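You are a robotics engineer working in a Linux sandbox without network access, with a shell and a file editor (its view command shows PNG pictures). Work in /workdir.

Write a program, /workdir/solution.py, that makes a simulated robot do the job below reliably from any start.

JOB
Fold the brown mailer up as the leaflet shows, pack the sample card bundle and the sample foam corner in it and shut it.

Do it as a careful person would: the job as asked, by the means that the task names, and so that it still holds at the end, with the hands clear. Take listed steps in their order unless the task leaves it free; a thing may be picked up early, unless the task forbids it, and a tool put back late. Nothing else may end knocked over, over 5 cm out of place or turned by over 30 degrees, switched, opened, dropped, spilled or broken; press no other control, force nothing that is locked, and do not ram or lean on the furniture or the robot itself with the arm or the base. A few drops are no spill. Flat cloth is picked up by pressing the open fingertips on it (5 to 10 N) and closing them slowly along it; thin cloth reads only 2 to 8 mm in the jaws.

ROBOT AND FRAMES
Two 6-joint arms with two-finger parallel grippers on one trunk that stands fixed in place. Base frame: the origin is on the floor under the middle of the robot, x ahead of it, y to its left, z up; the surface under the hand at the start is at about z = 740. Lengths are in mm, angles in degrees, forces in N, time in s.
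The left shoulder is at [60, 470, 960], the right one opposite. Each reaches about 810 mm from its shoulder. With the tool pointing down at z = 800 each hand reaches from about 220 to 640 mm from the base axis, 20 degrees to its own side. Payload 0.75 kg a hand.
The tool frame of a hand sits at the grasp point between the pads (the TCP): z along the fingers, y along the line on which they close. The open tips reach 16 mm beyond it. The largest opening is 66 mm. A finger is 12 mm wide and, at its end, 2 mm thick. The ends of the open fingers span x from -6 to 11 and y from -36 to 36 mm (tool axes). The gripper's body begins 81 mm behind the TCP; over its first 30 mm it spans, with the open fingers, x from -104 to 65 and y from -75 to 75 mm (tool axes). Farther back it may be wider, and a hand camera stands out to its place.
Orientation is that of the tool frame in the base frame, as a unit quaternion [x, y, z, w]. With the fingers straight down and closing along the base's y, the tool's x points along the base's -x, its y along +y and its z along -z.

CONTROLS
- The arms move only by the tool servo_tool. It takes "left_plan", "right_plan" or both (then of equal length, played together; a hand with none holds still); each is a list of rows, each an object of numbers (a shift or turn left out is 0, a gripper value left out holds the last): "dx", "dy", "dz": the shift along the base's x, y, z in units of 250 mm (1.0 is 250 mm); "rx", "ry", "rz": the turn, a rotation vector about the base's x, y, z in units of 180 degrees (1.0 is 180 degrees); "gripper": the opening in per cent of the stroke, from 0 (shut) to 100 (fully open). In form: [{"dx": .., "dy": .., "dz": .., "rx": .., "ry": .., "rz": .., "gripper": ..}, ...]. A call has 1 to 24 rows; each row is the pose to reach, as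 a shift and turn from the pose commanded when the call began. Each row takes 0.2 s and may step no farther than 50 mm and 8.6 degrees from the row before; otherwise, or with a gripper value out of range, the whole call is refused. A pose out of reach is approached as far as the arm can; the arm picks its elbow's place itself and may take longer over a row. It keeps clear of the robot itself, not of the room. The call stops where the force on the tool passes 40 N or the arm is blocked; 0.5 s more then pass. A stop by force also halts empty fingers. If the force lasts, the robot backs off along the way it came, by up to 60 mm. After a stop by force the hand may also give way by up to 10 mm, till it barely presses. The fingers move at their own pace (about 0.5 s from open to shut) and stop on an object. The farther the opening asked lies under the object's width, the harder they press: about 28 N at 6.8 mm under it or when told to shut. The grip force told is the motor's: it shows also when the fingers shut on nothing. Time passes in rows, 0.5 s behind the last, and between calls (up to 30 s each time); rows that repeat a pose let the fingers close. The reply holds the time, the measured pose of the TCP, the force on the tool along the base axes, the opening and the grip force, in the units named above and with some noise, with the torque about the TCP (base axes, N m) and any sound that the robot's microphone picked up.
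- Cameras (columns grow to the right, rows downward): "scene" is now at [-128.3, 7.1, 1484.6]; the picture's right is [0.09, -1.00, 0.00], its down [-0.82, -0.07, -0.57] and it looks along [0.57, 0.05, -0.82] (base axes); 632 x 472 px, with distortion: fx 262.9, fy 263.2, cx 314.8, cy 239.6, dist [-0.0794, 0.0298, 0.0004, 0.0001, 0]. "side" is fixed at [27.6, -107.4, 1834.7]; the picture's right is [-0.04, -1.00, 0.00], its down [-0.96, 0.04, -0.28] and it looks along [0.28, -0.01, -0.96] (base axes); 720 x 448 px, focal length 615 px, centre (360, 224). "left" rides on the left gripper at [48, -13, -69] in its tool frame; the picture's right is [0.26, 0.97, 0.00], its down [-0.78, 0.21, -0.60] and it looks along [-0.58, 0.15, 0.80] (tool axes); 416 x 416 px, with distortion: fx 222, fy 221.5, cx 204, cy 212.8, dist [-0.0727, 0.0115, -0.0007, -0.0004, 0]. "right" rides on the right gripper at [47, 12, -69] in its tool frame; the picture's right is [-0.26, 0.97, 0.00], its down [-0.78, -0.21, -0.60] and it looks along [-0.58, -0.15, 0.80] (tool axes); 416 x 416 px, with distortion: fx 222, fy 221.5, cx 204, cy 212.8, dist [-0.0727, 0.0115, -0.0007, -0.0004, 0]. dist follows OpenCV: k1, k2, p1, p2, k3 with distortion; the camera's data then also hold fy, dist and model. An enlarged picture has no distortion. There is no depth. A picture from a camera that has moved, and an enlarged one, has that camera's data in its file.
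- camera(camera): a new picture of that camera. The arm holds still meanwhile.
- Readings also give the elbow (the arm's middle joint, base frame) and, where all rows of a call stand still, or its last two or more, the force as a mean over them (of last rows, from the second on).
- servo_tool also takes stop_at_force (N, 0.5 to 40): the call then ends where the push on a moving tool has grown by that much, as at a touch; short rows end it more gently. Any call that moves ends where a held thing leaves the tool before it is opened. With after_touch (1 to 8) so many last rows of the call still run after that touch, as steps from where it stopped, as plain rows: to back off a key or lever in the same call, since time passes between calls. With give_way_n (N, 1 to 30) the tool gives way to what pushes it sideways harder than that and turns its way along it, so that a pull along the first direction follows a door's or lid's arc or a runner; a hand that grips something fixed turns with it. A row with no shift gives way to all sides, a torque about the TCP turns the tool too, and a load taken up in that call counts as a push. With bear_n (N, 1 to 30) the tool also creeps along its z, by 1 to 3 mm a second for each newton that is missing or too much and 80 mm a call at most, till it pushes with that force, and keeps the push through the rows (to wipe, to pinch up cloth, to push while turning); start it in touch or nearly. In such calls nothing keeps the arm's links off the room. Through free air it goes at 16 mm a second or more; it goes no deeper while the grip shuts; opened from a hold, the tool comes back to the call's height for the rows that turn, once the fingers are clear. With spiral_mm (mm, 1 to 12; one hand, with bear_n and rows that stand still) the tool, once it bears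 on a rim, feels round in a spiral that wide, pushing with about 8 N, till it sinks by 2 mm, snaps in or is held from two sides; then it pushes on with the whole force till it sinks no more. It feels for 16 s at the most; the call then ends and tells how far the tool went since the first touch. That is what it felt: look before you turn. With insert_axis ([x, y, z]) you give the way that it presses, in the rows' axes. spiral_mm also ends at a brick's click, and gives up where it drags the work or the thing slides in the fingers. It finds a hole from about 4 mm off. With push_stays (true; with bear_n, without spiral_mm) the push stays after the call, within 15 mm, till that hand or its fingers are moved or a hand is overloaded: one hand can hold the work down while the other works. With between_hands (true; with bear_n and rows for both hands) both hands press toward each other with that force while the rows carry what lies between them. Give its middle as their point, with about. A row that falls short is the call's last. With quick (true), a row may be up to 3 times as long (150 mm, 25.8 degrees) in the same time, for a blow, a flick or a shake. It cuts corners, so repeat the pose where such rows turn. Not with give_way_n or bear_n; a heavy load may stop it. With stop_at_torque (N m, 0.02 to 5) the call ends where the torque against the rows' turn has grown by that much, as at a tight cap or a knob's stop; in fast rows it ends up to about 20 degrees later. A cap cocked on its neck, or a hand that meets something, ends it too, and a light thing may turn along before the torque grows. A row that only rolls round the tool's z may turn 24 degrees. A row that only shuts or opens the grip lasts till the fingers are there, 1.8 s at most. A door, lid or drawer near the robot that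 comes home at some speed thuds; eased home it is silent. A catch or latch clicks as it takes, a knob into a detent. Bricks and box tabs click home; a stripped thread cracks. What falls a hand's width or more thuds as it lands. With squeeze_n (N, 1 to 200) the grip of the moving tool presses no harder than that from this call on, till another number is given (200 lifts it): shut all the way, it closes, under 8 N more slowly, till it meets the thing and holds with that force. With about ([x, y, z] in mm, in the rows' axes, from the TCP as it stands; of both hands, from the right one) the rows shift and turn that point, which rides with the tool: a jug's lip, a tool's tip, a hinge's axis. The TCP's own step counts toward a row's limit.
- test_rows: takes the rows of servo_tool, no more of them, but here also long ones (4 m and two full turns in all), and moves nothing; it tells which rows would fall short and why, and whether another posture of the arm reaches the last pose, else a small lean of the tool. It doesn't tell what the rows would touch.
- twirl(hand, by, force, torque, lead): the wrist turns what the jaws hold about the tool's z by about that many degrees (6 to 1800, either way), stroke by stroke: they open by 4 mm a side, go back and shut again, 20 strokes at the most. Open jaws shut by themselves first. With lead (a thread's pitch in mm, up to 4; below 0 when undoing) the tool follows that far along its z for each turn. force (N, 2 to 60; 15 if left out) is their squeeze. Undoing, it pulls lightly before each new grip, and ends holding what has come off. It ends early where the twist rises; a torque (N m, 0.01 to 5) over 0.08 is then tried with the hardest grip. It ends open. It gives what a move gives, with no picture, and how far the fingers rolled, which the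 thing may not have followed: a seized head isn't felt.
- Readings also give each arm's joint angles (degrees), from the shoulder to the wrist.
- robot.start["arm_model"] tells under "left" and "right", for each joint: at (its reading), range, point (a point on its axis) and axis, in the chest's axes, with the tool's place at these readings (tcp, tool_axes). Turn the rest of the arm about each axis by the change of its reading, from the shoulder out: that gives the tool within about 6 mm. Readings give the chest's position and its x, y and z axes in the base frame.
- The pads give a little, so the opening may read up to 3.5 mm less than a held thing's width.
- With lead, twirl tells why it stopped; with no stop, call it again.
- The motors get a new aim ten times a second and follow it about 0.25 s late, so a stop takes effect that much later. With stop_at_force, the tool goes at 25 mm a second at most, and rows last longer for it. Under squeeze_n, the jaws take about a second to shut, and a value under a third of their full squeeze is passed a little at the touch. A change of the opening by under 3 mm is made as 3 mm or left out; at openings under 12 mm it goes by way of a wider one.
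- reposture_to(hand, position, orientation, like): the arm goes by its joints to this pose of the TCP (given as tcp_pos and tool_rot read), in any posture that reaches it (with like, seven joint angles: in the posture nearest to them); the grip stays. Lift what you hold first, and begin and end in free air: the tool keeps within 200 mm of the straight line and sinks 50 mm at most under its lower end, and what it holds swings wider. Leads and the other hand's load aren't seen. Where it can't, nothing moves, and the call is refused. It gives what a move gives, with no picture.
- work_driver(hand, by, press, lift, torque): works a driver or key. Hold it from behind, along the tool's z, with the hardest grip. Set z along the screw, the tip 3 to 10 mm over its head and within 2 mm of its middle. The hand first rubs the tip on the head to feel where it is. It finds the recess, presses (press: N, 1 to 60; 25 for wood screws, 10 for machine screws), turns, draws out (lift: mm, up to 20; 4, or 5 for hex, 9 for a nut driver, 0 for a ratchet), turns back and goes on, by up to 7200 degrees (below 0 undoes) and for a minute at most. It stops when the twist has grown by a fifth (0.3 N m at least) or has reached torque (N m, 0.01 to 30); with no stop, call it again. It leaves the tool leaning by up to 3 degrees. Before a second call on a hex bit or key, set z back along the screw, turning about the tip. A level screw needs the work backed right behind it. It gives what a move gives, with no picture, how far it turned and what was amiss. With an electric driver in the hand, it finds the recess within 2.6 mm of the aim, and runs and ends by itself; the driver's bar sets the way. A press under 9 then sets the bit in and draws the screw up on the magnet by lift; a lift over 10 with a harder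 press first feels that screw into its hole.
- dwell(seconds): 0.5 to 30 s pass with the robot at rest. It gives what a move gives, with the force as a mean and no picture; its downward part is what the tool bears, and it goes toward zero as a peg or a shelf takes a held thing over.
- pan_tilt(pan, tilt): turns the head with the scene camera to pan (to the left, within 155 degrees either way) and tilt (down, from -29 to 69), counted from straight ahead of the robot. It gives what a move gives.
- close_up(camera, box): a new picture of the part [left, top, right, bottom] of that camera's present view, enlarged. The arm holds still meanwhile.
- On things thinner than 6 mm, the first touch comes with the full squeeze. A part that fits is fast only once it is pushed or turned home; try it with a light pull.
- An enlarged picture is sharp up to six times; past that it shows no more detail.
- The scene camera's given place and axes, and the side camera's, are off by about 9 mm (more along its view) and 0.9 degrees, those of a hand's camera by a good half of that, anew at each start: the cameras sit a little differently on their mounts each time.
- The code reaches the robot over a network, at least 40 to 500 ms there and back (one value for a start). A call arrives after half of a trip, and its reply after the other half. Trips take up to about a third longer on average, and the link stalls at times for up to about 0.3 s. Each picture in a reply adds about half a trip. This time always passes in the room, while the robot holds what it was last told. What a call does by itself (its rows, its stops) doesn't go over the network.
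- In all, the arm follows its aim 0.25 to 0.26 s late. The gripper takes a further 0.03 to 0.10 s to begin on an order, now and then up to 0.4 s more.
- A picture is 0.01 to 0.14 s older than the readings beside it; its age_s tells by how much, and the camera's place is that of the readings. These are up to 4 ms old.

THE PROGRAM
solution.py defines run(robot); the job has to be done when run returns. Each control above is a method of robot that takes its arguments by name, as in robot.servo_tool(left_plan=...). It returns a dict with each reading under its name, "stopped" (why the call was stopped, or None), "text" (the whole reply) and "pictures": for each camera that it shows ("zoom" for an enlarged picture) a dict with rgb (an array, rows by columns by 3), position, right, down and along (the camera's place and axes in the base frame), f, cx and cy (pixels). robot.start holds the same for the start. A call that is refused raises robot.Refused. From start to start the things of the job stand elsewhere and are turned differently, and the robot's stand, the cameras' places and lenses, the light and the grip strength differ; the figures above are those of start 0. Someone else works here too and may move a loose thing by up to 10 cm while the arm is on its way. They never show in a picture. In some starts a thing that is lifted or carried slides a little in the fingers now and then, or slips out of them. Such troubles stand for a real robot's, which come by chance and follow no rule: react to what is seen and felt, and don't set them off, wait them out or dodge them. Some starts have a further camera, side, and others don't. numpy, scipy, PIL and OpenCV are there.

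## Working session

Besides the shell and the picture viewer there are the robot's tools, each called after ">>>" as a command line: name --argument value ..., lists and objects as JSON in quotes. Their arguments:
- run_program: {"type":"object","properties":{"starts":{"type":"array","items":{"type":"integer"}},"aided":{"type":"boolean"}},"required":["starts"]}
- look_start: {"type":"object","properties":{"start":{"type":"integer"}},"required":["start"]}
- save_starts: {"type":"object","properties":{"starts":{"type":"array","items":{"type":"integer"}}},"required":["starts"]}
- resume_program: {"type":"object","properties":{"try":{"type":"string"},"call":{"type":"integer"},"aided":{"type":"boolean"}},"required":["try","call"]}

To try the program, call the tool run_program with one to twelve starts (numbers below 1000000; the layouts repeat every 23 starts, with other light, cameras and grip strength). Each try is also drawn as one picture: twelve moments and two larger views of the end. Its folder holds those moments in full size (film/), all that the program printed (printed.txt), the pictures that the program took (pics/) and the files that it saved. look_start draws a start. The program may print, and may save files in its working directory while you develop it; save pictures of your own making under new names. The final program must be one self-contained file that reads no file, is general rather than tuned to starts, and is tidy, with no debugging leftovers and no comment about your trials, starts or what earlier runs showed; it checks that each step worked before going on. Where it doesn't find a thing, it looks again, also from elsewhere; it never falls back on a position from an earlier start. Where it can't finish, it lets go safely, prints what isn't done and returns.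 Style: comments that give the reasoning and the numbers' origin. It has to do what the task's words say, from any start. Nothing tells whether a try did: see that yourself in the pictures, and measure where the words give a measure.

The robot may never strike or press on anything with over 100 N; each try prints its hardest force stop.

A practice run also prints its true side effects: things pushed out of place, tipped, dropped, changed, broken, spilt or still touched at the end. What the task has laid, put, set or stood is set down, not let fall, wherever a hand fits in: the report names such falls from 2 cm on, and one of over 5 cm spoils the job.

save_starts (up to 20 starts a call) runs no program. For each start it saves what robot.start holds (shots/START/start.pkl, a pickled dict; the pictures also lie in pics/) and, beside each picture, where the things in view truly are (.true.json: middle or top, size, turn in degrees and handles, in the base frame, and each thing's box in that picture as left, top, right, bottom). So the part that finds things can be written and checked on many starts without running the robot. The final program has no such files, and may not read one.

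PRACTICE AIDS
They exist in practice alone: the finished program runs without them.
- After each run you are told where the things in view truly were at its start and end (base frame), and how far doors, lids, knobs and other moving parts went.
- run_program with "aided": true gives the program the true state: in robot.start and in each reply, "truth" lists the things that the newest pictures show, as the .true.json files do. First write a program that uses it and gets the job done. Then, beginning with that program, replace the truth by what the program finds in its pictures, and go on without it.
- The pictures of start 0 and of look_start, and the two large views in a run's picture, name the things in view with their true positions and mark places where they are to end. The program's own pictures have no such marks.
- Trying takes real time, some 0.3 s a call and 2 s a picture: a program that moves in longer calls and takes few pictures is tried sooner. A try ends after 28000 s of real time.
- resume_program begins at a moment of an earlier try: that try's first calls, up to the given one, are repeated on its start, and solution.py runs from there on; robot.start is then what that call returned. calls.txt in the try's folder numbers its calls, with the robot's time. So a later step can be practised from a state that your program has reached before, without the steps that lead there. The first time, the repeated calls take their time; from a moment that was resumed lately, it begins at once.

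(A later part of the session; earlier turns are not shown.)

```bash
cd /workdir; cat src/h_fold.py
```

```text
# ---------------------------------------------------------------- folding
LEVEL = -1.8


class Folder(Hands):
    def drag_points(self, goal):
        """For each hand a flat spot of the blank that it reaches well, here and at the goal, far from the other."""
        spots = [(x * SIDE[hand], y) for hand in HANDS for x, y, crease in (
            (70, -15, None), (125, -15, f'{hand} outer'), (195, 0, f'{hand} inner'), (115, 85, 'back'), (60, 88, 'back'),
            (55, 170, 'back'), (60, -88, 'front')) if abs(self.mailer.folds.get(crease, 0)) < 5]

        def ease(hand, spot):
            places = [m.world([*spot, 0]) for m in (self.mailer, goal)]
            return min(min(p[0] - 265, 560 - np.linalg.norm((p - self.arm[hand].points[0])[:2]) + 60, 30) for p in places)

        def apart(a, b):
            return min((m.world([*a, 0]) - m.world([*b, 0]))[1] for m in (self.mailer, goal))

        return max(((a, b) for a in spots for b in spots if apart(a, b) > 140),
                   key=lambda ab: min(ease('left', ab[0]), ease('right', ab[1])) + 0.05 * min(apart(*ab), 260))

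    def drag(self, goal):
        """Slides the mailer toward a place with a fingertip of each hand."""
        turn = wrap(goal.yaw - self.mailer.yaw)
        part = min(1, 40 / max(abs(turn), 1))
        start, change = np.array([self.mailer.x, self.mailer.y, self.mailer.yaw]), np.array([goal.x - self.mailer.x, goal.y - self.mailer.y, turn]) * part
        stations = [Mailer(*(start + change * k)) for k in np.linspace(0, 1, 5)]
        spots = dict(zip(HANDS, self.drag_points(stations[-1])))
        upright = self.mailer.folds['back'] > 30
        R = {hand: aim([0.1, 0.45 * SIDE[hand], -1], [0, -SIDE[hand], 0] if upright else [-1, 0, 0]) for hand in HANDS}

        def at(hand, mailer, height, push=(0, 0, 0)):
            return Way(mailer.world([*spots[hand], height]) - R[hand] @ TIP, R[hand], 0, push)

        self.swing(**{hand: at(hand, stations[0], 110) for hand in HANDS})
        self.move({hand: [at(hand, stations[0], 16)] for hand in HANDS})
        for hand in HANDS:
            self.press(hand, at(hand, stations[0], 5, -13 * UP))
        ways = {}
        for hand in HANDS:
            along = at(hand, stations[-1], 0).p - at(hand, stations[0], 0).p
            along = along / max(np.linalg.norm(along), 15)
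            ways[hand] = [at(hand, m, 5, 3 * along - 13 * UP) for m in stations[1:]]
        longest = max(np.linalg.norm(ways[hand][-1].p - at(hand, stations[0], 5).p) for hand in HANDS)
        fine = np.linspace(0, 1, 2 + int(longest / 9))[1:]
        self.move({hand: [at(hand, Mailer(*(start + change * k)), 5, ways[hand][0].push) for k in fine] for hand in HANDS}, free=False)
        for hand in HANDS:
            self.shift(hand, 15 * UP, step=6, free=False)
        self.move({hand: [at(hand, stations[-1], 110)] for hand in HANDS})
        self.rest(*HANDS)
        self.mailer = Mailer(*(start + change), self.mailer.folds)

    def grip_at(self, crease, outward, camera):
        """Poses with one fingertip at a crease and the hand tilted away from the other finger."""
        crease, outward = np.array([*crease, 4.0]), np.array([*outward, 0.0])

        def grip(tilt, opening, width=None, inset=0, lift=0, force=0):
            R = rot(np.cross(outward, UP), tilt) @ aim(-UP, camera)
            return self.way(crease - inset * outward + lift * UP, R, opening, finger(R, -outward, width or opening), -force * UP)

        return grip

    def first_lift(self, hand, grip, inset, width, tilt=54, level=-2.3, force=17):
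        self.swing(**{hand: grip(level, OPEN, inset=inset, lift=110)})
        self.settle(hand, grip(level, OPEN, inset=inset, lift=12))
        self.press(hand, grip(level, OPEN, inset=inset, force=force))
        self.touch(hand, *[grip(level, w, inset=i, force=force) for w, i in zip(np.linspace(OPEN, width, 4)[1:], np.linspace(inset, -1, 4)[1:])])
        self.note('bitten %.0f T%s' % (self.reply[hand + '_grip_force'], self.reply[hand + '_wrist_torque']))
        if self.touch(hand, grip(tilt, width, inset=-1, force=force), turn=4):
            self.note('tilted %.0f' % self.reply[hand + '_grip_force'])
            self.touch(hand, grip(tilt / 2, width, inset=-1, force=force), turn=5)
        self.touch(hand, grip(tilt / 2, OPEN, inset=1, force=12))
        self.touch(hand, grip(tilt / 2, OPEN, inset=1, lift=5))
        self.go(hand, grip(tilt / 2, OPEN, lift=110))

    def crease_side(self, hand, Y=0):
        """Pushes the narrow top strip far over, so that it later lies level by itself."""
        s = SIDE[hand]

        def at(u, z, lean, inward=0, down=0):
            return self.way([s * u, Y, z], aim([-s * np.tan(np.radians(lean)), 0, -1], [0, -1, 0]), 0, push=[-s * inward, 0, -down])

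        self.swing(**{hand: at(250, 100, 46)})
        self.go(hand, at(238, 12, 46))
        self.touch(hand, at(228, 6, 46), at(180, 4, 46), at(168, 2, 46, 2, 6))
        self.note('under')
        for pose in ((164, 2, 42, 16, 6), (161, 2, 25, 25, 6), (160, 2, 0, 25, 12), (160, 2, -18, 22, 20)):
            self.touch(hand, at(*pose))
            self.note('lean %d' % pose[2])
        self.touch(hand, at(160, 3, 0, 2, 4), at(164, 4, 30), turn=6)
        self.note('back')

    def side_way(self, hand, u, z, lean, opening, outer=False, Y=-12, push=(0, 0, 0), lift=0):
        """A pose for a side wall: the inner (or outer) fingertip u mm out from the middle, the hand leaning outward."""
        s = SIDE[hand]
        R = aim([-s * np.tan(np.radians(lean)), 0.08, -1], [0, 1, 0])
        return self.way([s * u, Y, z], R, opening, finger(R, [s if outer else -s, 0, 0], opening), push)

    def raise_side(self, hand):
        def at(radius, angle, opening=OPEN):
            return self.side_way(hand, HALF_X + radius * np.cos(np.radians(angle)), radius * np.sin(np.radians(angle)), 44, opening, True, Y=0)

        self.swing(**{hand: at(175, 31, 40)})
        self.go(hand, at(145, 8, 40))
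        self.touch(hand, at(138, 2, 40), at(79, 3, 40), step=9)
        self.note('under')
        for part in ((at(70, 15, 40), at(58, 28, 46)), (at(52, 45, 60),), (at(52, 62), at(54, 76))):
            self.touch(hand, *part, step=6)
            self.note('raised')
        self.touch(hand, at(60, 50), at(110, 28), step=14)
        self.go(hand, at(175, 36), at(205, 46))

    def roll_side(self, hand):
        s = SIDE[hand]

        def at(u, z, lean, opening, force=0):
            R = aim([-s * np.tan(np.radians(lean)), 0.47, -1], [0, -1, 0])
            return self.way([s * u, -4, z], R, opening, finger(R, [-s, 0, 0], opening), -force * UP)

        self.swing(**{hand: at(200, 170, 1, OPEN)})
        self.go(hand, at(200, 76, 1, OPEN))
        for part in (((160, 85, 3, 66), (107, 92, 7, 66)), ((90, 88, 10, 66), (74, 81, 10, 66)), ((63, 72, 10, 66), (60, 60, 10, 66), (60, 58, 10, 44)),
                     ((61, 51, 8, 39), (66, 46, 5, 33)), ((74, 42, 2, 24), (80, 42, 0, 17)), ((86, 44, 0, 6, 2),)):
            self.touch(hand, *[at(*p) for p in part], step=5, turn=3)
            self.note('roll %d' % part[-1][0])

    def seat_side(self, hand, reach=7):
        s = SIDE[hand]
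        middle, Y, height = self.where(hand) * [s, 1, 1]
        first = self.mailer.axes.T @ self.arm[hand].pose()[1]
        fingers = unit([s * 0.44, 0.5, -1])
        span = np.array([s * reach, 38, 0.44 * reach + 0.5 * 38])
        last = aim(fingers, s * np.cross(fingers, span))
        width = np.linalg.norm(span)

        def at(part, z=height, opening=width, out=7, down=0):
            R = spin(part * turn_between(first, last)) @ first
            # The corner of the inner fingertip that is nearest to the wall stays on the wall's face.
            corner = TIP + [6 * np.clip(4 * s * R[0, 0], -1, 1), s * opening / 2, 0]
            return self.way([s * (middle - 4.5), Y - 10 * part, z], R, opening, corner, [s * out, 0, -down])

        self.touch(hand, at(0, opening=9), at(0, opening=14), at(0, opening=40), at(0.2, opening=66), step=8)
        self.note('opened')
        self.touch(hand, at(0.6, opening=66), at(0.85, opening=66), turn=6)
        self.note('turning')
        self.touch(hand, at(1, opening=66), turn=6)
        self.note('turned')
        self.touch(hand, at(1, out=9), at(1, height - 4, out=10, down=10), step=3)
        self.note('landed')
        top = TIP + [0, -s * width / 2, 0]
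        point = self.where(hand, top)

        def bear(tilt, out, down):
            self.touch(hand, self.way(point - [0, 0, down / 8], rot([0, -s, 0], tilt) @ last, width, top, [s * out, 0, -down]), turn=2)
            self.note('pressed %d' % down)

        def behind(X, Y, z, force=0):
            return self.way([s * X, Y, z], aim([-0.8 * s, -0.42, -0.42], -UP), 0, push=[0, -force, 0])

        bear(2, 2, 12)
        other = OTHER[hand]
        self.let_go(other)
        self.swing(**{other: behind(-190, 120, 110)})
        self.go(other, behind(-110, 95, 55), behind(-50, 85, 50))
        self.touch(other, behind(-50, 58, 50, 4))
        self.note('upright')
        for step in ((2, 2, 19), (3, 2, 26), (5, 2, 32), (8, 2, 33)):
            bear(*step)
        self.shift(hand, [-6 * s, -2, 8], step=6, free=False)
        self.note('off')

    def lift_back(self):
        grip = self.grip_at((-108, 53), (0, 1), [-1, 0, 0])
        hand, level, force, width = 'left', -2.8, 18, 51
        self.swing(left=grip(level, OPEN, lift=60))
        self.settle(hand, grip(level, OPEN, lift=12))
        self.press(hand, grip(level, OPEN, force=force))
        self.touch(hand, *[grip(level, width, force=force)] * 2, steady=True)
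        self.touch(hand, grip(54, width, force=force), turn=6, step=10)
        self.touch(hand, grip(27, width, force=force), turn=5)
        self.touch(hand, grip(27, 62, inset=-3, force=12), grip(27, 62, inset=-3, lift=8))
        self.go(hand, grip(27, 62, inset=20, lift=110))

    def fold_back(self):
        def at(angle, radius, back, X=-56, force=0):
            a = np.radians(angle)
            return self.way([X, HALF_Y + radius * np.cos(a), 1.5 + radius * np.sin(a)], aim(-np.array(back), -UP), 0,
                            push=force * np.array([0, -np.sin(a), np.cos(a)]))

        low, flat, steep = (-0.75, 0.38, 0.55), (-0.85, 0.45, 0.28), (-0.65, 0.55, 0.52)
        self.swing(left=at(29, 220, low, -150))
        self.go('left', at(8, 190, low, -115))
        self.touch('left', at(8.3, 177, low, -66), step=10)
        self.touch('left', at(20, 172, flat), at(35, 168, flat), at(52, 150, flat, force=1), at(62, 110, flat, force=1),
                   at(70, 68, flat, -50, 2), step=12)
        self.touch('left', at(85, 55, flat, -48, 3), at(100, 52, (-0.75, 0.5, 0.42), -46, 4), at(114, 50, steep, -45, 6), at(128, 50, steep, -45, 10))
        self.note('over')
        self.touch('left', at(110, 51, steep, -45), at(85, 55, steep), at(52, 60, steep), step=12)
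        self.go('left', at(45, 150, steep, -200))

    def raise_front(self, hand):
        grip = self.grip_at((SIDE[hand] * 48, -HALF_Y), (0, -1), [SIDE[hand], 0, 0])
        self.swing(**{hand: grip(LEVEL, OPEN, inset=3, lift=110)})
        self.settle(hand, grip(LEVEL, OPEN, inset=3, lift=35))
        self.press(hand, grip(LEVEL, OPEN, inset=3, force=10))
        self.touch(hand, *[grip(LEVEL, w, inset=3, force=10) for w in (58, 50, 40, 30, 20, 12)])
        self.note('shut %.0f' % self.reply[hand + '_grip_force'])
        self.touch(hand, grip(15, 12, inset=3, force=10))
        self.touch(hand, grip(0, 60, inset=6, lift=8), step=10)
        self.go(hand, grip(0, 60, inset=6, lift=100))

    def overfold_front(self, hand):
        s = SIDE[hand]
        R = aim([-0.1 * s, 0.28, -1], [s, 0, 0])

        def at(angle, radius=50, force=0):
            a = np.radians(angle)
            return self.way([35 * s, -HALF_Y - radius * np.cos(a), 1.5 + radius * np.sin(a)], R, 0, push=force * np.array([0, np.sin(a), np.cos(a)]))

        self.swing(**{hand: at(60, 140)})
        self.go(hand, at(38, 95), at(15, 78))
        self.touch(hand, at(20, 58), at(40, 42, 1), at(70, 42, 1), at(100, 47, 3), at(130, force=5), step=8)
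        self.note('130')
        self.touch(hand, at(143, force=13), at(154, force=24), step=3)
        self.note('152')
        self.touch(hand, at(140), at(110), at(80), at(60), step=14)
        self.go(hand, at(70, 140))

    def fold_front_ear(self, hand):
        """Sweeps the ear round with the inner face of one finger, low down, until it lies against the wall."""
        s = SIDE[hand]

        def at(angle, radius=40, z=10, opening=34):
            a, roll = np.radians([angle, np.clip(angle, -30, 90)])
            ahead = np.array([-s * np.sin(roll), np.cos(roll), 0])
            lean = np.interp(angle, [45, 95, 150], [-0.14, 0, 0.42])
            R = aim([0, -lean, -1], [s * np.cos(roll), np.sin(roll), 0])
            return self.way([s * (90 + radius * np.cos(a)), radius * np.sin(a) - HALF_Y, z], R, opening, finger(R, -ahead, opening))

        self.swing(**{hand: at(-62, 42, 110, 50)})
        self.go(hand, at(-62, 42, 14, 50), step=20)
        self.touch(hand, *[at(a) for a in (-30, 0, 30, 60)], step=7, turn=7)
        self.note('60')
        self.touch(hand, *[at(a) for a in (90, 115, 140)], step=7, turn=7)
        self.note('140')
        self.touch(hand, at(160, 42), at(182, 42))
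        self.note('174')
        self.touch(hand, at(145), at(115), at(90), at(65), step=12, turn=8)
        self.go(hand, at(65, 40, 110))

    def fold_back_ear(self, hand):
        s = SIDE[hand]

        def at(angle, radius=42, up=18, lift=0):
            lean = np.interp(angle, [90, 160], [0, 1])
            R = aim([-s * (0.8 - 0.45 * lean), 0.12 * lean, -1], [s, 0, 0])
            return self.way(self.mailer.but({f'{hand} back ear': angle}).on(f'{hand} back ear', s * (90 + radius), HALF_Y + up) + lift * UP, R, 0)

        def point(X, Y, z):
            return self.way([s * X, Y, z], aim([-s * 0.8, 0, -1], [s, 0, 0]), 0)

        self.swing(**{hand: point(230, 92, 110)})
        self.go(hand, point(175, 92, 14))
        self.touch(hand, point(134, 90, 10), step=10)
        self.touch(hand, *[at(a, 44, 12) for a in (0, 25, 50)])
        self.note('50')
        self.touch(hand, *[at(a) for a in (75, 100, 125)])
        self.note('125')
        self.touch(hand, at(150))
        self.note('150')
        self.touch(hand, at(115), at(90), at(60, 50), step=12, turn=8)
        self.go(hand, at(45, 75, lift=85))

    def clamp_ear(self, hand):
        """Grips a back ear and presses it down on the base: that stands the back wall upright and pins the mailer."""
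        s, ear = SIDE[hand], f'{hand} back ear'
        now = self.mailer.folds['back']

        def at(wall, opening, lift=0, force=0):
            point = self.mailer.but({'back': wall, ear: 90}).on(ear, s * 123, HALF_Y + 22)
            R = aim([0, np.interp(wall, [55, 90], [0.05, 0.27]), -1], [0, 1, 0])
            return self.way(point + lift * UP, R, opening, push=-force * UP)

        self.swing(**{hand: at(now, 50, 90)})
        self.go(hand, at(now, 50), step=20)
        self.touch(hand, at(now, 0), at(now, 0), at(now, 0), steady=True)
        self.note('gripped')
        self.touch(hand, *[at(wall, 0, force=force) for wall, force in zip(np.linspace(now, 92, 4)[1:], (3, 6, 14))])
        self.note('clamped')
```

```bash
cd /workdir; cat src/a_geom.py src/b_model.py src/g_hands.py
```

```text
import re

import cv2
import numpy as np
from scipy.optimize import least_squares
from scipy.spatial.transform import Rotation

HANDS = ('left', 'right')
SIDE = {'left': -1, 'right': 1}      # sign of the mailer's X on that hand's side
OTHER = {'left': 'right', 'right': 'left'}
# All work is done in the base frame lowered onto the table top.
TABLE = np.array([0.0, 0.0, 740.0])


class Failed(Exception):
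    """A step could not be done; the text says which."""


def unit(v):
    v = np.asarray(v, float)
    return v / np.linalg.norm(v)


def spin(vector):
    """Rotation matrix of a rotation vector in radians."""
    return cv2.Rodrigues(np.asarray(vector, float))[0]


def rot(axis, degrees):
    return spin(unit(axis) * np.radians(degrees))


def turn_between(R0, R1):
    return Rotation.from_matrix(R1 @ R0.T).as_rotvec()


def yawed(degrees):
    return rot([0, 0, 1], degrees)


def aim(fingers, camera):
    """Tool orientation with the fingers along one direction and the camera side (+x) toward another."""
    z = unit(fingers)
    y = unit(np.cross(z, camera))
    return np.c_[np.cross(y, z), y, z]


def wrap(degrees, period=360):
    return (degrees + period / 2) % period - period / 2


# ---------------------------------------------------------------- the mailer
# Mailer frame: origin under the middle of the base, X along it to the right, Y toward the lid.
BOARD = 3.0
HALF_X, HALF_Y = 93.2, 56.6          # creases of the side walls and of the front and back wall


def make_panels():
    """The flat blank's panels: parent, crease and outline in mm; 'cut' lists the free edges."""
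    panels = {}

    def add(name, parent, crease, outward, outline, cut):
        panels[name] = dict(parent=parent, crease=np.array([*crease, BOARD / 2]),
                            axis=np.cross([*outward, 0], [0, 0, 1.0]), outline=np.array(outline, float), cut=cut)

    def arc(x, y, r, first, last, n):
        return [(x + r * np.cos(a), y + r * np.sin(a)) for a in np.radians(np.linspace(first, last, n))]

    add('base', None, (0, 0), (1, 0), [(-93.2, -56.6), (93.2, -56.6), (93.2, 56.6), (-93.2, 56.6)], [])
    add('front', 'base', (0, -56.6), (0, -1),
        [(-90, -56.6), (-90, -119)] + arc(0, -119, 11, 180, 0, 5) + [(90, -119), (90, -56.6)], range(1, 7))
    add('back', 'base', (0, 56.6), (0, 1), [(90, 56.6), (90, 119.5), (-90, 119.5), (-90, 56.6)], [])
    add('lid', 'back', (0, 119.5), (0, 1), [(82, 119.5), (82, 229), (-82, 229), (-82, 119.5)], [])
    add('flap', 'lid', (0, 229), (0, 1),
        [(78, 229)] + arc(58, 267, 20, 0, 90, 4) + arc(-58, 267, 20, 90, 180, 4) + [(-78, 229)], range(9))
    for hand, s in SIDE.items():
        def add_side(name, parent, x, outline, cut):
            add(f'{hand} {name}', parent, (s * x, 0), (s, 0), [(s * a, b) for a, b in outline], cut)

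        add_side('outer', 'base', 93.2, [(93.2, -58), (156.3, -58), (156.3, 58), (93.2, 58)], [0, 2])
        add_side('top', f'{hand} outer', 156.3, [(156.3, -54), (163.1, -54), (163.1, 54), (156.3, 54)], [])
        add_side('inner', f'{hand} top', 163.1,
                 [(163.1, -54)] + [(225.4, y) for y in (-51, -42, -18, 18, 42, 51)] + [(163.1, 54)], [0, 1, 3, 5, 6])
        for t, wall in ((-1, 'front'), (1, 'back')):
            add_side(f'{wall} ear', wall, 90,
                     [(90, t * 59.5), (143, t * 59.5), (143, t * 101), (118, t * 115), (90, t * 117)], range(4))
        add_side('wing', 'lid', 82,
                 [(82, 121.5), (100, 126), (116, 136), (129, 151), (137, 168), (137, 203), (82, 223)], range(6))
    return panels


PANELS = make_panels()


class Mailer:
    """Where the mailer lies and how far each crease is folded (degrees, inward)."""

    def __init__(self, x, y, yaw, folds=None):
        self.x, self.y, self.yaw = x, y, yaw
        self.folds = {name: 0.0 for name in PANELS if name != 'base'} | (folds or {})

    def but(self, folds=None):
        return Mailer(self.x, self.y, self.yaw, self.folds | (folds or {}))

    @property
    def axes(self):
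        return yawed(self.yaw)

    def world(self, point):
        return np.asarray(point, float) @ self.axes.T + [self.x, self.y, 0]

    def local(self, point):
        return (np.asarray(point, float) - [self.x, self.y, 0]) @ self.axes

    def placed(self):
        """For each panel the rotation and shift that carry it from the flat blank into the room."""
        out = {'base': (self.axes, np.array([self.x, self.y, 0.0]))}
        for name, fold in self.folds.items():
            panel = PANELS[name]
            R, t = out[panel['parent']]
            Q = spin(panel['axis'] * np.radians(fold))
            out[name] = (R @ Q, t + R @ (panel['crease'] - Q @ panel['crease']))
        return out

    def on(self, name, x, y):
        """Mailer-frame place of the point of a panel that lies at x, y in the flat blank."""
        R, t = self.placed()[name]
        return self.local(R @ [x, y, BOARD / 2] + t)


# ---------------------------------------------------------------- simple moves
UP = np.array([0.0, 0.0, 1.0])


def finger(R, toward, opening):
    """The end of the finger that lies toward a direction, in the tool frame."""
    return TIP + [0, np.sign(R[:, 1] @ toward) * opening / 2, 0]


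class Hands(Cell):
    """Moves that the steps of the job are made of; places are in the mailer's frame."""

    def way(self, point, R, opening=None, tip=TIP, push=(0, 0, 0)):
        R = self.mailer.axes @ R
        return Way(self.mailer.world(point) - R @ tip, R, opening, self.mailer.axes @ push)

    def where(self, hand, tip=TIP):
        p, R = self.arm[hand].pose()
        return self.mailer.local(p + R @ tip)

    def go(self, hand, *ways, **options):
        return self.move({hand: ways}, **options)

    def touch(self, hand, *ways, step=6, turn=4, **options):
        """A slow move in contact."""
        return self.move({hand: ways}, step=step, turn=turn, free=False, **options)

    def wait(self, seconds):
        self.take(self.robot.dwell(seconds=seconds))

    def swing(self, **goals):
        """Takes hands through free air by their joints, never lower than the lower end of the way."""
        ways = {}
        for hand, goal in goals.items():
            arm = self.arm[hand]
            arm.trim = np.zeros(3)
            q = arm.posture(goal.p, goal.R)
            if q is None:
                raise Failed(f'the {hand} arm does not reach {np.round(goal.p + TABLE)}')
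            count = 1 + int(np.abs(q - arm.wanted).max() / np.radians(4.5))
            poses = [arm.pose(between_q) for between_q in np.linspace(arm.wanted, q, count + 1)]
            floor = min(poses[0][0][2], goal.p[2])
            ways[hand] = [Way([*p[:2], max(p[2], floor)], R, goal.opening) for p, R in poses[1:]]
        return self.move(ways, step=48, turn=8.4)

    def shift(self, hand, by, opening=None, **options):
        """Ends any push and moves straight from where the hand is."""
        arm = self.arm[hand]
        p, R = arm.pose()
        arm.wanted, arm.trim = arm.q, np.zeros(3)
        return self.go(hand, Way(p + self.mailer.axes @ by, R, opening), **options)

    def rest(self, *hands):
        self.swing(**{hand: Way(REST[hand], DOWN) for hand in hands})
        for hand in hands:
            if not self.arm[hand].synced:
                self.reposture(hand, REST[hand], DOWN)

    def settle(self, hand, way, within=0.8):
        """Goes to a pose in free air and trims the aim until the fingertips stand over it."""
        arm = self.arm[hand]
        for attempt in range(4):
            self.go(hand, way, free=attempt == 0)
            p, R = arm.pose()
            miss = (way.p + way.R @ TIP - p - R @ TIP) * [1, 1, 0]
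            if np.abs(miss).max() < within:
                break
            arm.trim = arm.trim + miss

    def press(self, hand, way):
        """Comes down on a surface and bears on it."""
        return self.touch(hand, *[Way(way.p, way.R, way.opening)] * 2, way, step=4)

    def hold(self, hand, point, R, force=20):
        """Pins the mailer to the table with the shut fingertips."""
        point, back = np.array([*point, 6.0]), -R[:, 2]
        self.swing(**{hand: self.way(point + 50 * back + 75 * UP, R, 0)})
        self.go(hand, self.way(point + 12 * UP, R))
        self.press(hand, self.way(point, R, push=-force * UP))

    def let_go(self, hand):
        self.shift(hand, 12 * UP, step=6, free=False)
        back = -self.mailer.axes.T @ self.arm[hand].pose()[1][:, 2]
        self.shift(hand, 50 * back + 65 * UP)
```

```bash
cd /workdir; cat src/d_arm.py src/f_cell.py
```

```text
# ---------------------------------------------------------------- the arms
JOINTS = [0, 1, 3, 4, 5, 6]          # the third of the seven readings is a fixed joint
OPEN = 66.0
TIP = np.array([2.5, 0.0, 16.0])     # middle between the finger ends, in the tool frame
# The soft joints: degrees of give for each N m, and the usual size of three causes of lag with how much they vary:
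# a constant, a sag for each N m of gravity, and friction (which at the shoulder grows with the load).
GIVE = np.radians([0.75, 0.26, 0.27, 0.7, 0.55, 0.7])
USUAL_LAG = np.radians([[0, 0, 0.25], [0.35, 0.09, 0.6], [0, 0.19, 0.55], [0, 0.4, 0.23], [0, 0.3, 0.25], [0, 0, 0.38]])
LAG_SPREAD = np.radians([0.3, 0.05, 0.12])
LAG_NOISE = np.radians(0.25)


class Way:
    """A pose of the TCP to pass through, the opening (None keeps it) and the force to exert there."""

    def __init__(self, p, R, opening=None, push=(0, 0, 0)):
        self.p, self.R, self.opening, self.push = np.asarray(p, float), R, opening, np.asarray(push, float)


class Arm:
    """One arm's kinematics, the errors of its readings, and how its soft joints lag behind their command."""

    def __init__(self, hand, start):
        model, chest = start['arm_model'][hand], np.array(start['chest position']) - TABLE
        self.hand = hand
        self.rest = np.radians(np.array(model['at'])[JOINTS])
        self.limits = np.radians(np.array(model['range'])[JOINTS])
        self.points = np.array(model['point'])[JOINTS] + chest
        self.axes = np.array([unit(a) for a in np.array(model['axis'])[JOINTS]])
        self.tcp = np.array(model['tcp']) + chest
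        self.tool = Rotation.from_matrix(np.array(model['tool_axes']).T).as_matrix()
        self.errors = np.zeros(18)       # joint zeros; shift and turn of the arm's foot; the same of its camera
        self.lag_terms, self.lag_doubt = USUAL_LAG.copy(), np.array([np.diag(LAG_SPREAD ** 2)] * 6)
        self.read(start)
        self.wanted, self.command, self.heading = self.q, self.q, np.zeros(6)
        self.opening, self.push, self.synced = OPEN, np.zeros(3), False
        self.trim = np.zeros(3)          # a local correction of the aim

    def read(self, reply):
        self.q = np.radians(np.array(reply[self.hand + '_joint angles'])[JOINTS])
        self.force = np.array(reply[self.hand + '_force'])
        self.width = reply[self.hand + '_gripper_width']

    def chain(self, q):
        """TCP, tool axes, joint places and joint axes as the robot itself reckons them."""
        R, t, points, axes = np.eye(3), np.zeros(3), [], []
        for point, axis, angle in zip(self.points, self.axes, q - self.rest):
            points.append(R @ point + t)
            axes.append(R @ axis)
            Q = spin(axis * angle)
            R, t = R @ Q, t + R @ (point - Q @ point)
        return R @ self.tcp + t, R @ self.tool, np.array(points), np.array(axes)

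    def pose(self, q=None, errors=None):
        """The true TCP and tool axes at these joint readings."""
        errors = self.errors if errors is None else errors
        p, R = self.chain((self.q if q is None else q) + errors[:6])[:2]
        Q = spin(errors[9:12])
        return self.points[1] + errors[6:9] + Q @ (p - self.points[1]), Q @ R

    def solve(self, p, R, q, limited=True):
        """Joint readings near q for a true pose, or None where it is out of reach."""
        for _ in range(40):
            p1, R1 = self.pose(q)
            miss = np.r_[p - p1, 200 * turn_between(R1, R)]      # 200 mm: from the wrist to the TCP
            if np.abs(miss).max() < 0.05:
                return q if not limited or ((q > self.limits[:, 0]) & (q < self.limits[:, 1])).all() else None
            tcp, _, points, axes = self.chain(q + self.errors[:6])
            J = np.r_[np.cross(axes, tcp - points).T, 200 * axes.T]
            step = np.linalg.solve(J.T @ J + 4 * np.eye(6), J.T @ miss)
            q = q + step * min(1, 0.4 / np.abs(step).max())
        return None

    def posture(self, p, R):
        """The one posture used for a pose: elbow up and wrist bent downward, so no move crosses a straight wrist."""
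        away = p - self.points[0]
        waist = np.arctan2(away[1], away[0]) * np.sign(self.axes[0, 2])
        q = self.solve(p, R, np.r_[waist, np.radians([10, 100, 0, 70, 0])], limited=False)
        if q is None:
            return None
        if wrap(q[4], 2 * np.pi) < 0:
            q = q * [1, 1, 1, 1, -1, 1] + [0, 0, 0, np.pi, 0, np.pi]
        return self.solve(p, R, wrap(q, 2 * np.pi))

    def load(self, q):
        """Gravity's torque on the joints, from rough link masses (kg); only its change with posture matters."""
        p, R, points, axes = self.chain(q)
        masses = ((0.8, 1, 0.3 * points[1] + 0.7 * points[2]), (0.55, 2, 0.4 * points[2] + 0.6 * points[3]),
                  (0.4, 3, 0.4 * points[3] + 0.6 * points[4]), (0.85, 5, p - 110 * R[:, 2]))
        torque = np.zeros(6)
        for mass, last, centre in masses:
            torque[:last + 1] += mass * (axes * np.cross(centre - points, [0, 0, -0.00981])).sum(1)[:last + 1]
        return torque

    def lag_causes(self, q, heading):
        load = self.load(q)
        return np.c_[np.ones(6), load, -heading * np.array([1, 0.08 + 0.142 * abs(load[1]), 1, 1, 1, 1])]

    def lag(self, q, heading):
        """Reading minus command in free air, for joints that last moved in the given senses."""
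        return (self.lag_terms * self.lag_causes(q, heading)).sum(1)

    def learn(self, joints):
        """Refines the lag terms of these joints with the lag now read (a Kalman update)."""
        causes, surprise = self.lag_causes(self.q, self.heading), self.q - self.command - self.lag(self.q, self.heading)
        for k in np.flatnonzero(joints):
            gain = self.lag_doubt[k] @ causes[k] / (causes[k] @ self.lag_doubt[k] @ causes[k] + LAG_NOISE ** 2)
            self.lag_terms[k] += gain * np.clip(surprise[k], -3 * LAG_NOISE, 3 * LAG_NOISE)
            self.lag_doubt[k] -= np.outer(gain, causes[k] @ self.lag_doubt[k])

    def lead(self, q, push):
        """How far the joints must be commanded beyond q for the fingertips to exert a force."""
        p, R, points, axes = self.chain(q)
        return GIVE * (np.cross(axes, p + R @ TIP - points) @ push) / 1000


def between(pose0, pose1, step, turn, least=1):
    """Evenly spaced poses after pose0 up to pose1, at most step mm and turn degrees apart."""
    (p0, R0), (p1, R1) = pose0, pose1
    v = turn_between(R0, R1)
    n = int(max(1, least, np.ceil(np.linalg.norm(p1 - p0) / step), np.ceil(np.degrees(np.linalg.norm(v)) / turn)))
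    return [(p0 + (p1 - p0) * i / n, spin(v * i / n) @ R0) for i in range(1, n + 1)]


class Arms:
    """Moves both arms along true poses; each joint is commanded ahead by its sag and friction."""

    def __init__(self, robot):
        self.robot = robot
        self.arm = {hand: Arm(hand, robot.start) for hand in HANDS}
        self.reply = robot.start

    def take(self, reply):
        self.reply = reply
        for arm in self.arm.values():
            arm.read(reply)
        return reply

    def reposture(self, hand, p, R):
        """Goes to a pose as the robot reads it; after this the command is known in absolute terms."""
        arm = self.arm[hand]
        self.take(self.robot.reposture_to(hand=hand, position=(p + TABLE).tolist(),
                                          orientation=Rotation.from_matrix(R).as_quat().tolist()))
        errors, arm.errors = arm.errors, np.zeros(18)
        arm.command, arm.wanted = arm.solve(p, R, arm.q), arm.q
        arm.errors, arm.synced = errors, True
        if arm.command is None:
            raise Failed(f'the {hand} arm does not reach its resting place')

    def rows(self, commands):
        """Rows for the first commands, as many as one call takes, and how many commands are done after each."""
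        plans, done = {hand: [] for hand in commands}, []
        begin = last = {hand: self.arm[hand].chain(self.arm[hand].command)[:2] for hand in commands}
        for i in range(max(map(len, commands.values()))):
            now = {hand: path[min(i, len(path) - 1)] for hand, path in commands.items()}
            poses = {hand: self.arm[hand].chain(q)[:2] for hand, (q, _) in now.items()}
            steps = {hand: between(last[hand], poses[hand], 49, 8.5) for hand in commands}
            count = max(map(len, steps.values()))
            if len(done) + count > 24:
                break
            for hand, (p0, R0) in begin.items():
                for p, R in steps[hand] + steps[hand][-1:] * (count - len(steps[hand])):
                    values = np.r_[(p - p0) / 250, turn_between(R0, R) / np.pi]
                    plans[hand].append(dict(zip(('dx', 'dy', 'dz', 'rx', 'ry', 'rz'), values.tolist())))
                    if now[hand][1] is not None:
                        plans[hand][-1]['gripper'] = float(100 * now[hand][1] / OPEN)
            done += [i] * (count - 1) + [i + 1]
            last = poses
        return {hand + '_plan': plan for hand, plan in plans.items()}, done

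    def play(self, commands, carrying=False, **options):
        """Sends lists of (joint command, opening); returns False if the robot was stopped on the way."""
        moving = list(commands)
        while True:
            plans, done = self.rows(commands)
            stopped = self.take(self.robot.servo_tool(**plans, **options))['stopped']
            row = re.search(r'row (\d+)', stopped or '')
            count = max(1, done[min(int(row[1]), len(done)) - 1] if row else done[-1])
            for hand, path in commands.items():
                arm = self.arm[hand]
                arm.command = path[:count][-1][0]
                arm.opening = next((g for _, g in path[:count][::-1] if g is not None), arm.opening)
            if not stopped and count >= max(map(len, commands.values())):
                return True
            commands = {hand: path[count:] or path[-1:] for hand, path in commands.items()}
            if not stopped:
                continue
            # A stop resets the commands of both arms, so a hand that holds still has to take up its push again.
            still = {hand: [(arm.command, None)] * 2 for hand, arm in self.arm.items() if hand not in moving}
            for arm in self.arm.values():
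                arm.command, arm.synced = arm.q - arm.lag(arm.q, 0), False
            commands |= still
            # A panel that slides along the fingers is also reported as a lost load; that is no reason to stop.
            if carrying or 'left the tool' not in stopped:
                for hand in moving:
                    self.arm[hand].wanted, self.arm[hand].push = self.arm[hand].q, np.zeros(3)
                if still:
                    self.play(still)
                return False

    def move(self, ways, step=40, turn=7, free=True, steady=False, **options):
        """Moves hands through lists of Ways, in rows of step mm and turn degrees; free says that nothing is touched."""
        commands, ends = {}, {}
        for hand, way in ways.items():
            arm, commands[hand] = self.arm[hand], []
            q, heading, push, run = arm.wanted, arm.heading, arm.push, np.zeros(6)
            last, goal = arm.pose(q), q + arm.lead(q, push)
            for point in way:
                p, next_push = point.p + arm.trim, point.push
                # A push grows by 4 N a row at most, so that the lagging arm lands softly.
                poses = between(last, (p, point.R), step, turn, np.ceil(np.abs(next_push - push).max() / 4))
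                for pose, force in zip(poses, np.linspace(push, next_push, len(poses) + 1)[1:]):
                    q = arm.solve(*pose, q)
                    if q is None:
                        raise Failed(f'the {hand} arm does not reach {np.round(pose[0] + TABLE)}')
                    change = q + arm.lead(q, force) - goal
                    goal = goal + change
                    heading = heading if steady else np.clip(heading + change / np.radians(0.08), -1, 1)
                    run = np.where(run * change >= 0, run, 0) + change
                    commands[hand].append((goal - arm.lag(q, heading), point.opening))
                last, push = (p, point.R), next_push
            ends[hand] = q, heading, push, run
        if not self.play(commands, **options):
            return False
        for hand, (q, heading, push, run) in ends.items():
            arm = self.arm[hand]
            arm.wanted, arm.heading, arm.push = q, heading, push
            if free and arm.synced and not push.any():
                # Only a joint that has run clear of its sticking range tells anything about its lag.
                arm.learn(np.abs(run) > np.radians(0.7))
        return True


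# ---------------------------------------------------------------- the work cell
DOWN = aim([0, 0, -1], [-1, 0, 0])
REST = {'left': np.array([300.0, 400, 210]), 'right': np.array([300.0, -400, 210])}
# Hand poses for calibrating: lean of the fingers forward and inward, turn about the vertical, distance of the camera.
# None leans straight away from the shoulder, where the wrist would be singular.
SURVEY = ((0.0, 0.0, -20, 290), (0.5, -0.2, -50, 230), (0.3, -0.3, -100, 250), (0.0, 0.0, -90, 210), (-0.25, 0.3, -70, 280),
          (-0.3, 0.6, 10, 270), (-0.4, 0.6, 60, 230), (0.1, 0.2, 100, 260), (0.0, 0.2, 40, 220), (0.2, 0.1, -10, 240))


class Cell(Arms):
    """The arms together with the cameras and what is known of the mailer."""

    def __init__(self, robot):
        super().__init__(robot)
        self.overview = View(robot.start['pictures']['scene'])
        self.scene_error = np.zeros(6)
        self.mailer = None

    def picture(self, camera):
        return View(self.robot.camera(camera=camera)['pictures'][camera])

    def close_up(self, points):
        """An enlarged scene picture that holds the given points."""
        pixels = self.overview.moved(self.scene_error).project(points)
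        size = self.overview.size
        half = np.minimum(size / 2, size * max(((np.ptp(pixels, axis=0) / 2 + 8) / size).max(), 1 / 12))
        middle = np.clip((pixels.min(0) + pixels.max(0)) / 2, half, size - half)
        box = [int(v) for v in (*(middle - half), *(middle + half))]
        return View(self.robot.close_up(camera='scene', box=box)['pictures']['zoom']).moved(self.scene_error)

    def mailer_view(self, mailer):
        return self.close_up(edge_points(mailer, self.overview.position)[0])

    def fit_mailer(self, view, guess, folds=None, slack=10.0):
        """Fits the place, and the creases in folds (name: expected error in degrees), to a view."""
        folds = folds or {}

        def changed(x):
            return Mailer(guess.x + x[0], guess.y + x[1], guess.yaw + x[2],
                          guess.folds | {name: guess.folds[name] + d for name, d in zip(folds, x[3:])})

        scale = view.data['f'] / np.linalg.norm(view.position - guess.world([0, 0, 0]))     # pixels per mm
        reaches = [max(4, round(slack * scale * k)) for k in (2, 2, 1.2, 0.7)] + [4, 4]
        x, _, count, share = fit_outline(lambda x: (view, changed(x)), [slack, slack, slack / 3, *folds.values()], reaches)
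        return changed(x), count, share

    def find_blank(self):
        guess = search_blank(self.picture('scene').moved(self.scene_error))
        view = self.mailer_view(guess)
        blank = self.fit_mailer(view, guess)[0]
        _, _, count, share = self.fit_camera(view, blank)
        return (blank, view) if count > 120 and share > 0.6 else (None, None)

    @staticmethod
    def fit_camera(view, blank):
        return fit_outline(lambda x: (view.moved(x), blank), [12] * 3 + [0.02] * 3, (30, 30, 20, 12, 8, 5, 4))

    def survey_poses(self, hand, blank):
        """Hand poses from which the hand's camera looks at the blank."""
        s = -SIDE[hand]
        for forward, inward, yaw, distance in SURVEY:
            R = aim([forward, -s * inward, -1], yawed(s * yaw) @ [-1, 0, 0])
            target = np.array([min(blank.x + 40, 390), blank.y + s * 50, 0])
            p = target - R @ (distance * unit([-0.58, 0.15 * s, 0.8]) + [48, -13 * s, -69])
            # Stay above the deck's edge, short of the leaflet and within easy reach.
            yield np.array([np.clip(p[0], 250, 370), s * np.clip(s * p[1], -20, 400), max(p[2], 115)]), R

    def survey(self, hand, blank):
        """Pictures of the blank from many postures; each gives the true pose of the camera relative to the blank."""
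        arm, fixes, corners = self.arm[hand], [], []
        for p, R in self.survey_poses(hand, blank):
            if arm.solve(p, R, arm.wanted) is None:
                continue
            self.move({hand: [Way(p, R, OPEN)]}, step=48, turn=8)
            view = self.picture(hand)
            p, R = arm.pose()
            mount = view.at((view.position - p) @ R, R.T @ view.axes)
            corners.append([find_finger_corner(view, mount.project(finger_corner(side, arm.width)), side) for side in (-1, 1)])
            x, information, count, share = fit_outline(lambda x: (view.moved(x), blank), [20] * 3 + [0.06] * 3,
                                                       (35, 35, 30, 20, 12, 8, 5, 4))
            if count > 60 and share > 0.6:
                # Play in the joints adds about 0.5 mm and 0.1 degrees to the fit's own uncertainty.
                doubt = np.linalg.inv(information) + np.diag([0.5] * 3 + [0.002] * 3) ** 2
                fixes.append((arm.q, view.moved(x), np.linalg.cholesky(np.linalg.inv(doubt)).T))
        self.move({hand: [Way(REST[hand], DOWN, OPEN)]}, step=48, turn=8)
        return fixes, mount, np.median(corners, 0), arm.width

    def calibrate(self):
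        """Finds the errors of both arms and of the scene camera, with the flat blank as the gauge."""
        blank, view = self.find_blank()
        if blank is None:
            return False
        for arm in self.arm.values():
            arm.errors = np.zeros(18)
        surveys = {hand: self.survey(hand, blank) for hand in HANDS}
        again = self.find_blank()[0]
        if (again is None or np.hypot(again.x - blank.x, again.y - blank.y) > 2 or abs(wrap(again.yaw - blank.yaw)) > 1
                or min(len(s[0]) for s in surveys.values()) < 5):
            return False
        # Expected sizes: joint zeros, the arm's foot, the camera's mount; then the blank's place and the table's height.
        sizes = np.r_[np.radians([1, 1, 1, 2.5, 2.5, 2.5]), [4] * 3, np.radians([0.3] * 3), [4] * 3, np.radians([0.35] * 3)]
        sizes = np.r_[sizes, sizes, 20, 20, 10, 0.03]

        def misses(x):
            out, pivot, Q = [x / sizes], blank.world([0, 0, 0]), spin([0, 0, x[39]])
            for hand, errors in zip(HANDS, (x[:18], x[18:36])):
                fixes, mount, corners, width = surveys[hand]
                mount = mount.moved(errors[12:])
                out.append((mount.project([finger_corner(side, width) for side in (-1, 1)]) - corners).ravel() / 0.8)
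                for q, seen, weight in fixes:
                    p, R = self.arm[hand].pose(q, errors)
                    position = pivot + x[36:39] + Q @ (seen.position - pivot)
                    out.append(weight @ np.r_[p + R @ mount.position - position, turn_between(Q @ seen.axes, R @ mount.axes)])
            return np.concatenate(out)

        x = least_squares(misses, np.zeros(40), x_scale=sizes, loss='soft_l1', f_scale=2).x
        for hand, errors in zip(HANDS, (x[:18], x[18:36])):
            errors[8] -= x[38]
            self.arm[hand].errors, self.arm[hand].mount = errors, surveys[hand][1].moved(errors[12:])
        self.mailer = Mailer(blank.x + x[36], blank.y + x[37], blank.yaw + np.degrees(x[39]))
        change = self.fit_camera(view, self.mailer)[0]
        self.scene_error = np.r_[self.scene_error[:3] + change[:3],
                                 turn_between(np.eye(3), spin(change[3:]) @ spin(self.scene_error[3:]))]
        return True

    def prepare(self):
        for hand in HANDS:
            self.reposture(hand, REST[hand], DOWN)
        if not any(self.calibrate() for _ in range(3)):
            raise Failed('the flat mailer was not found')
```

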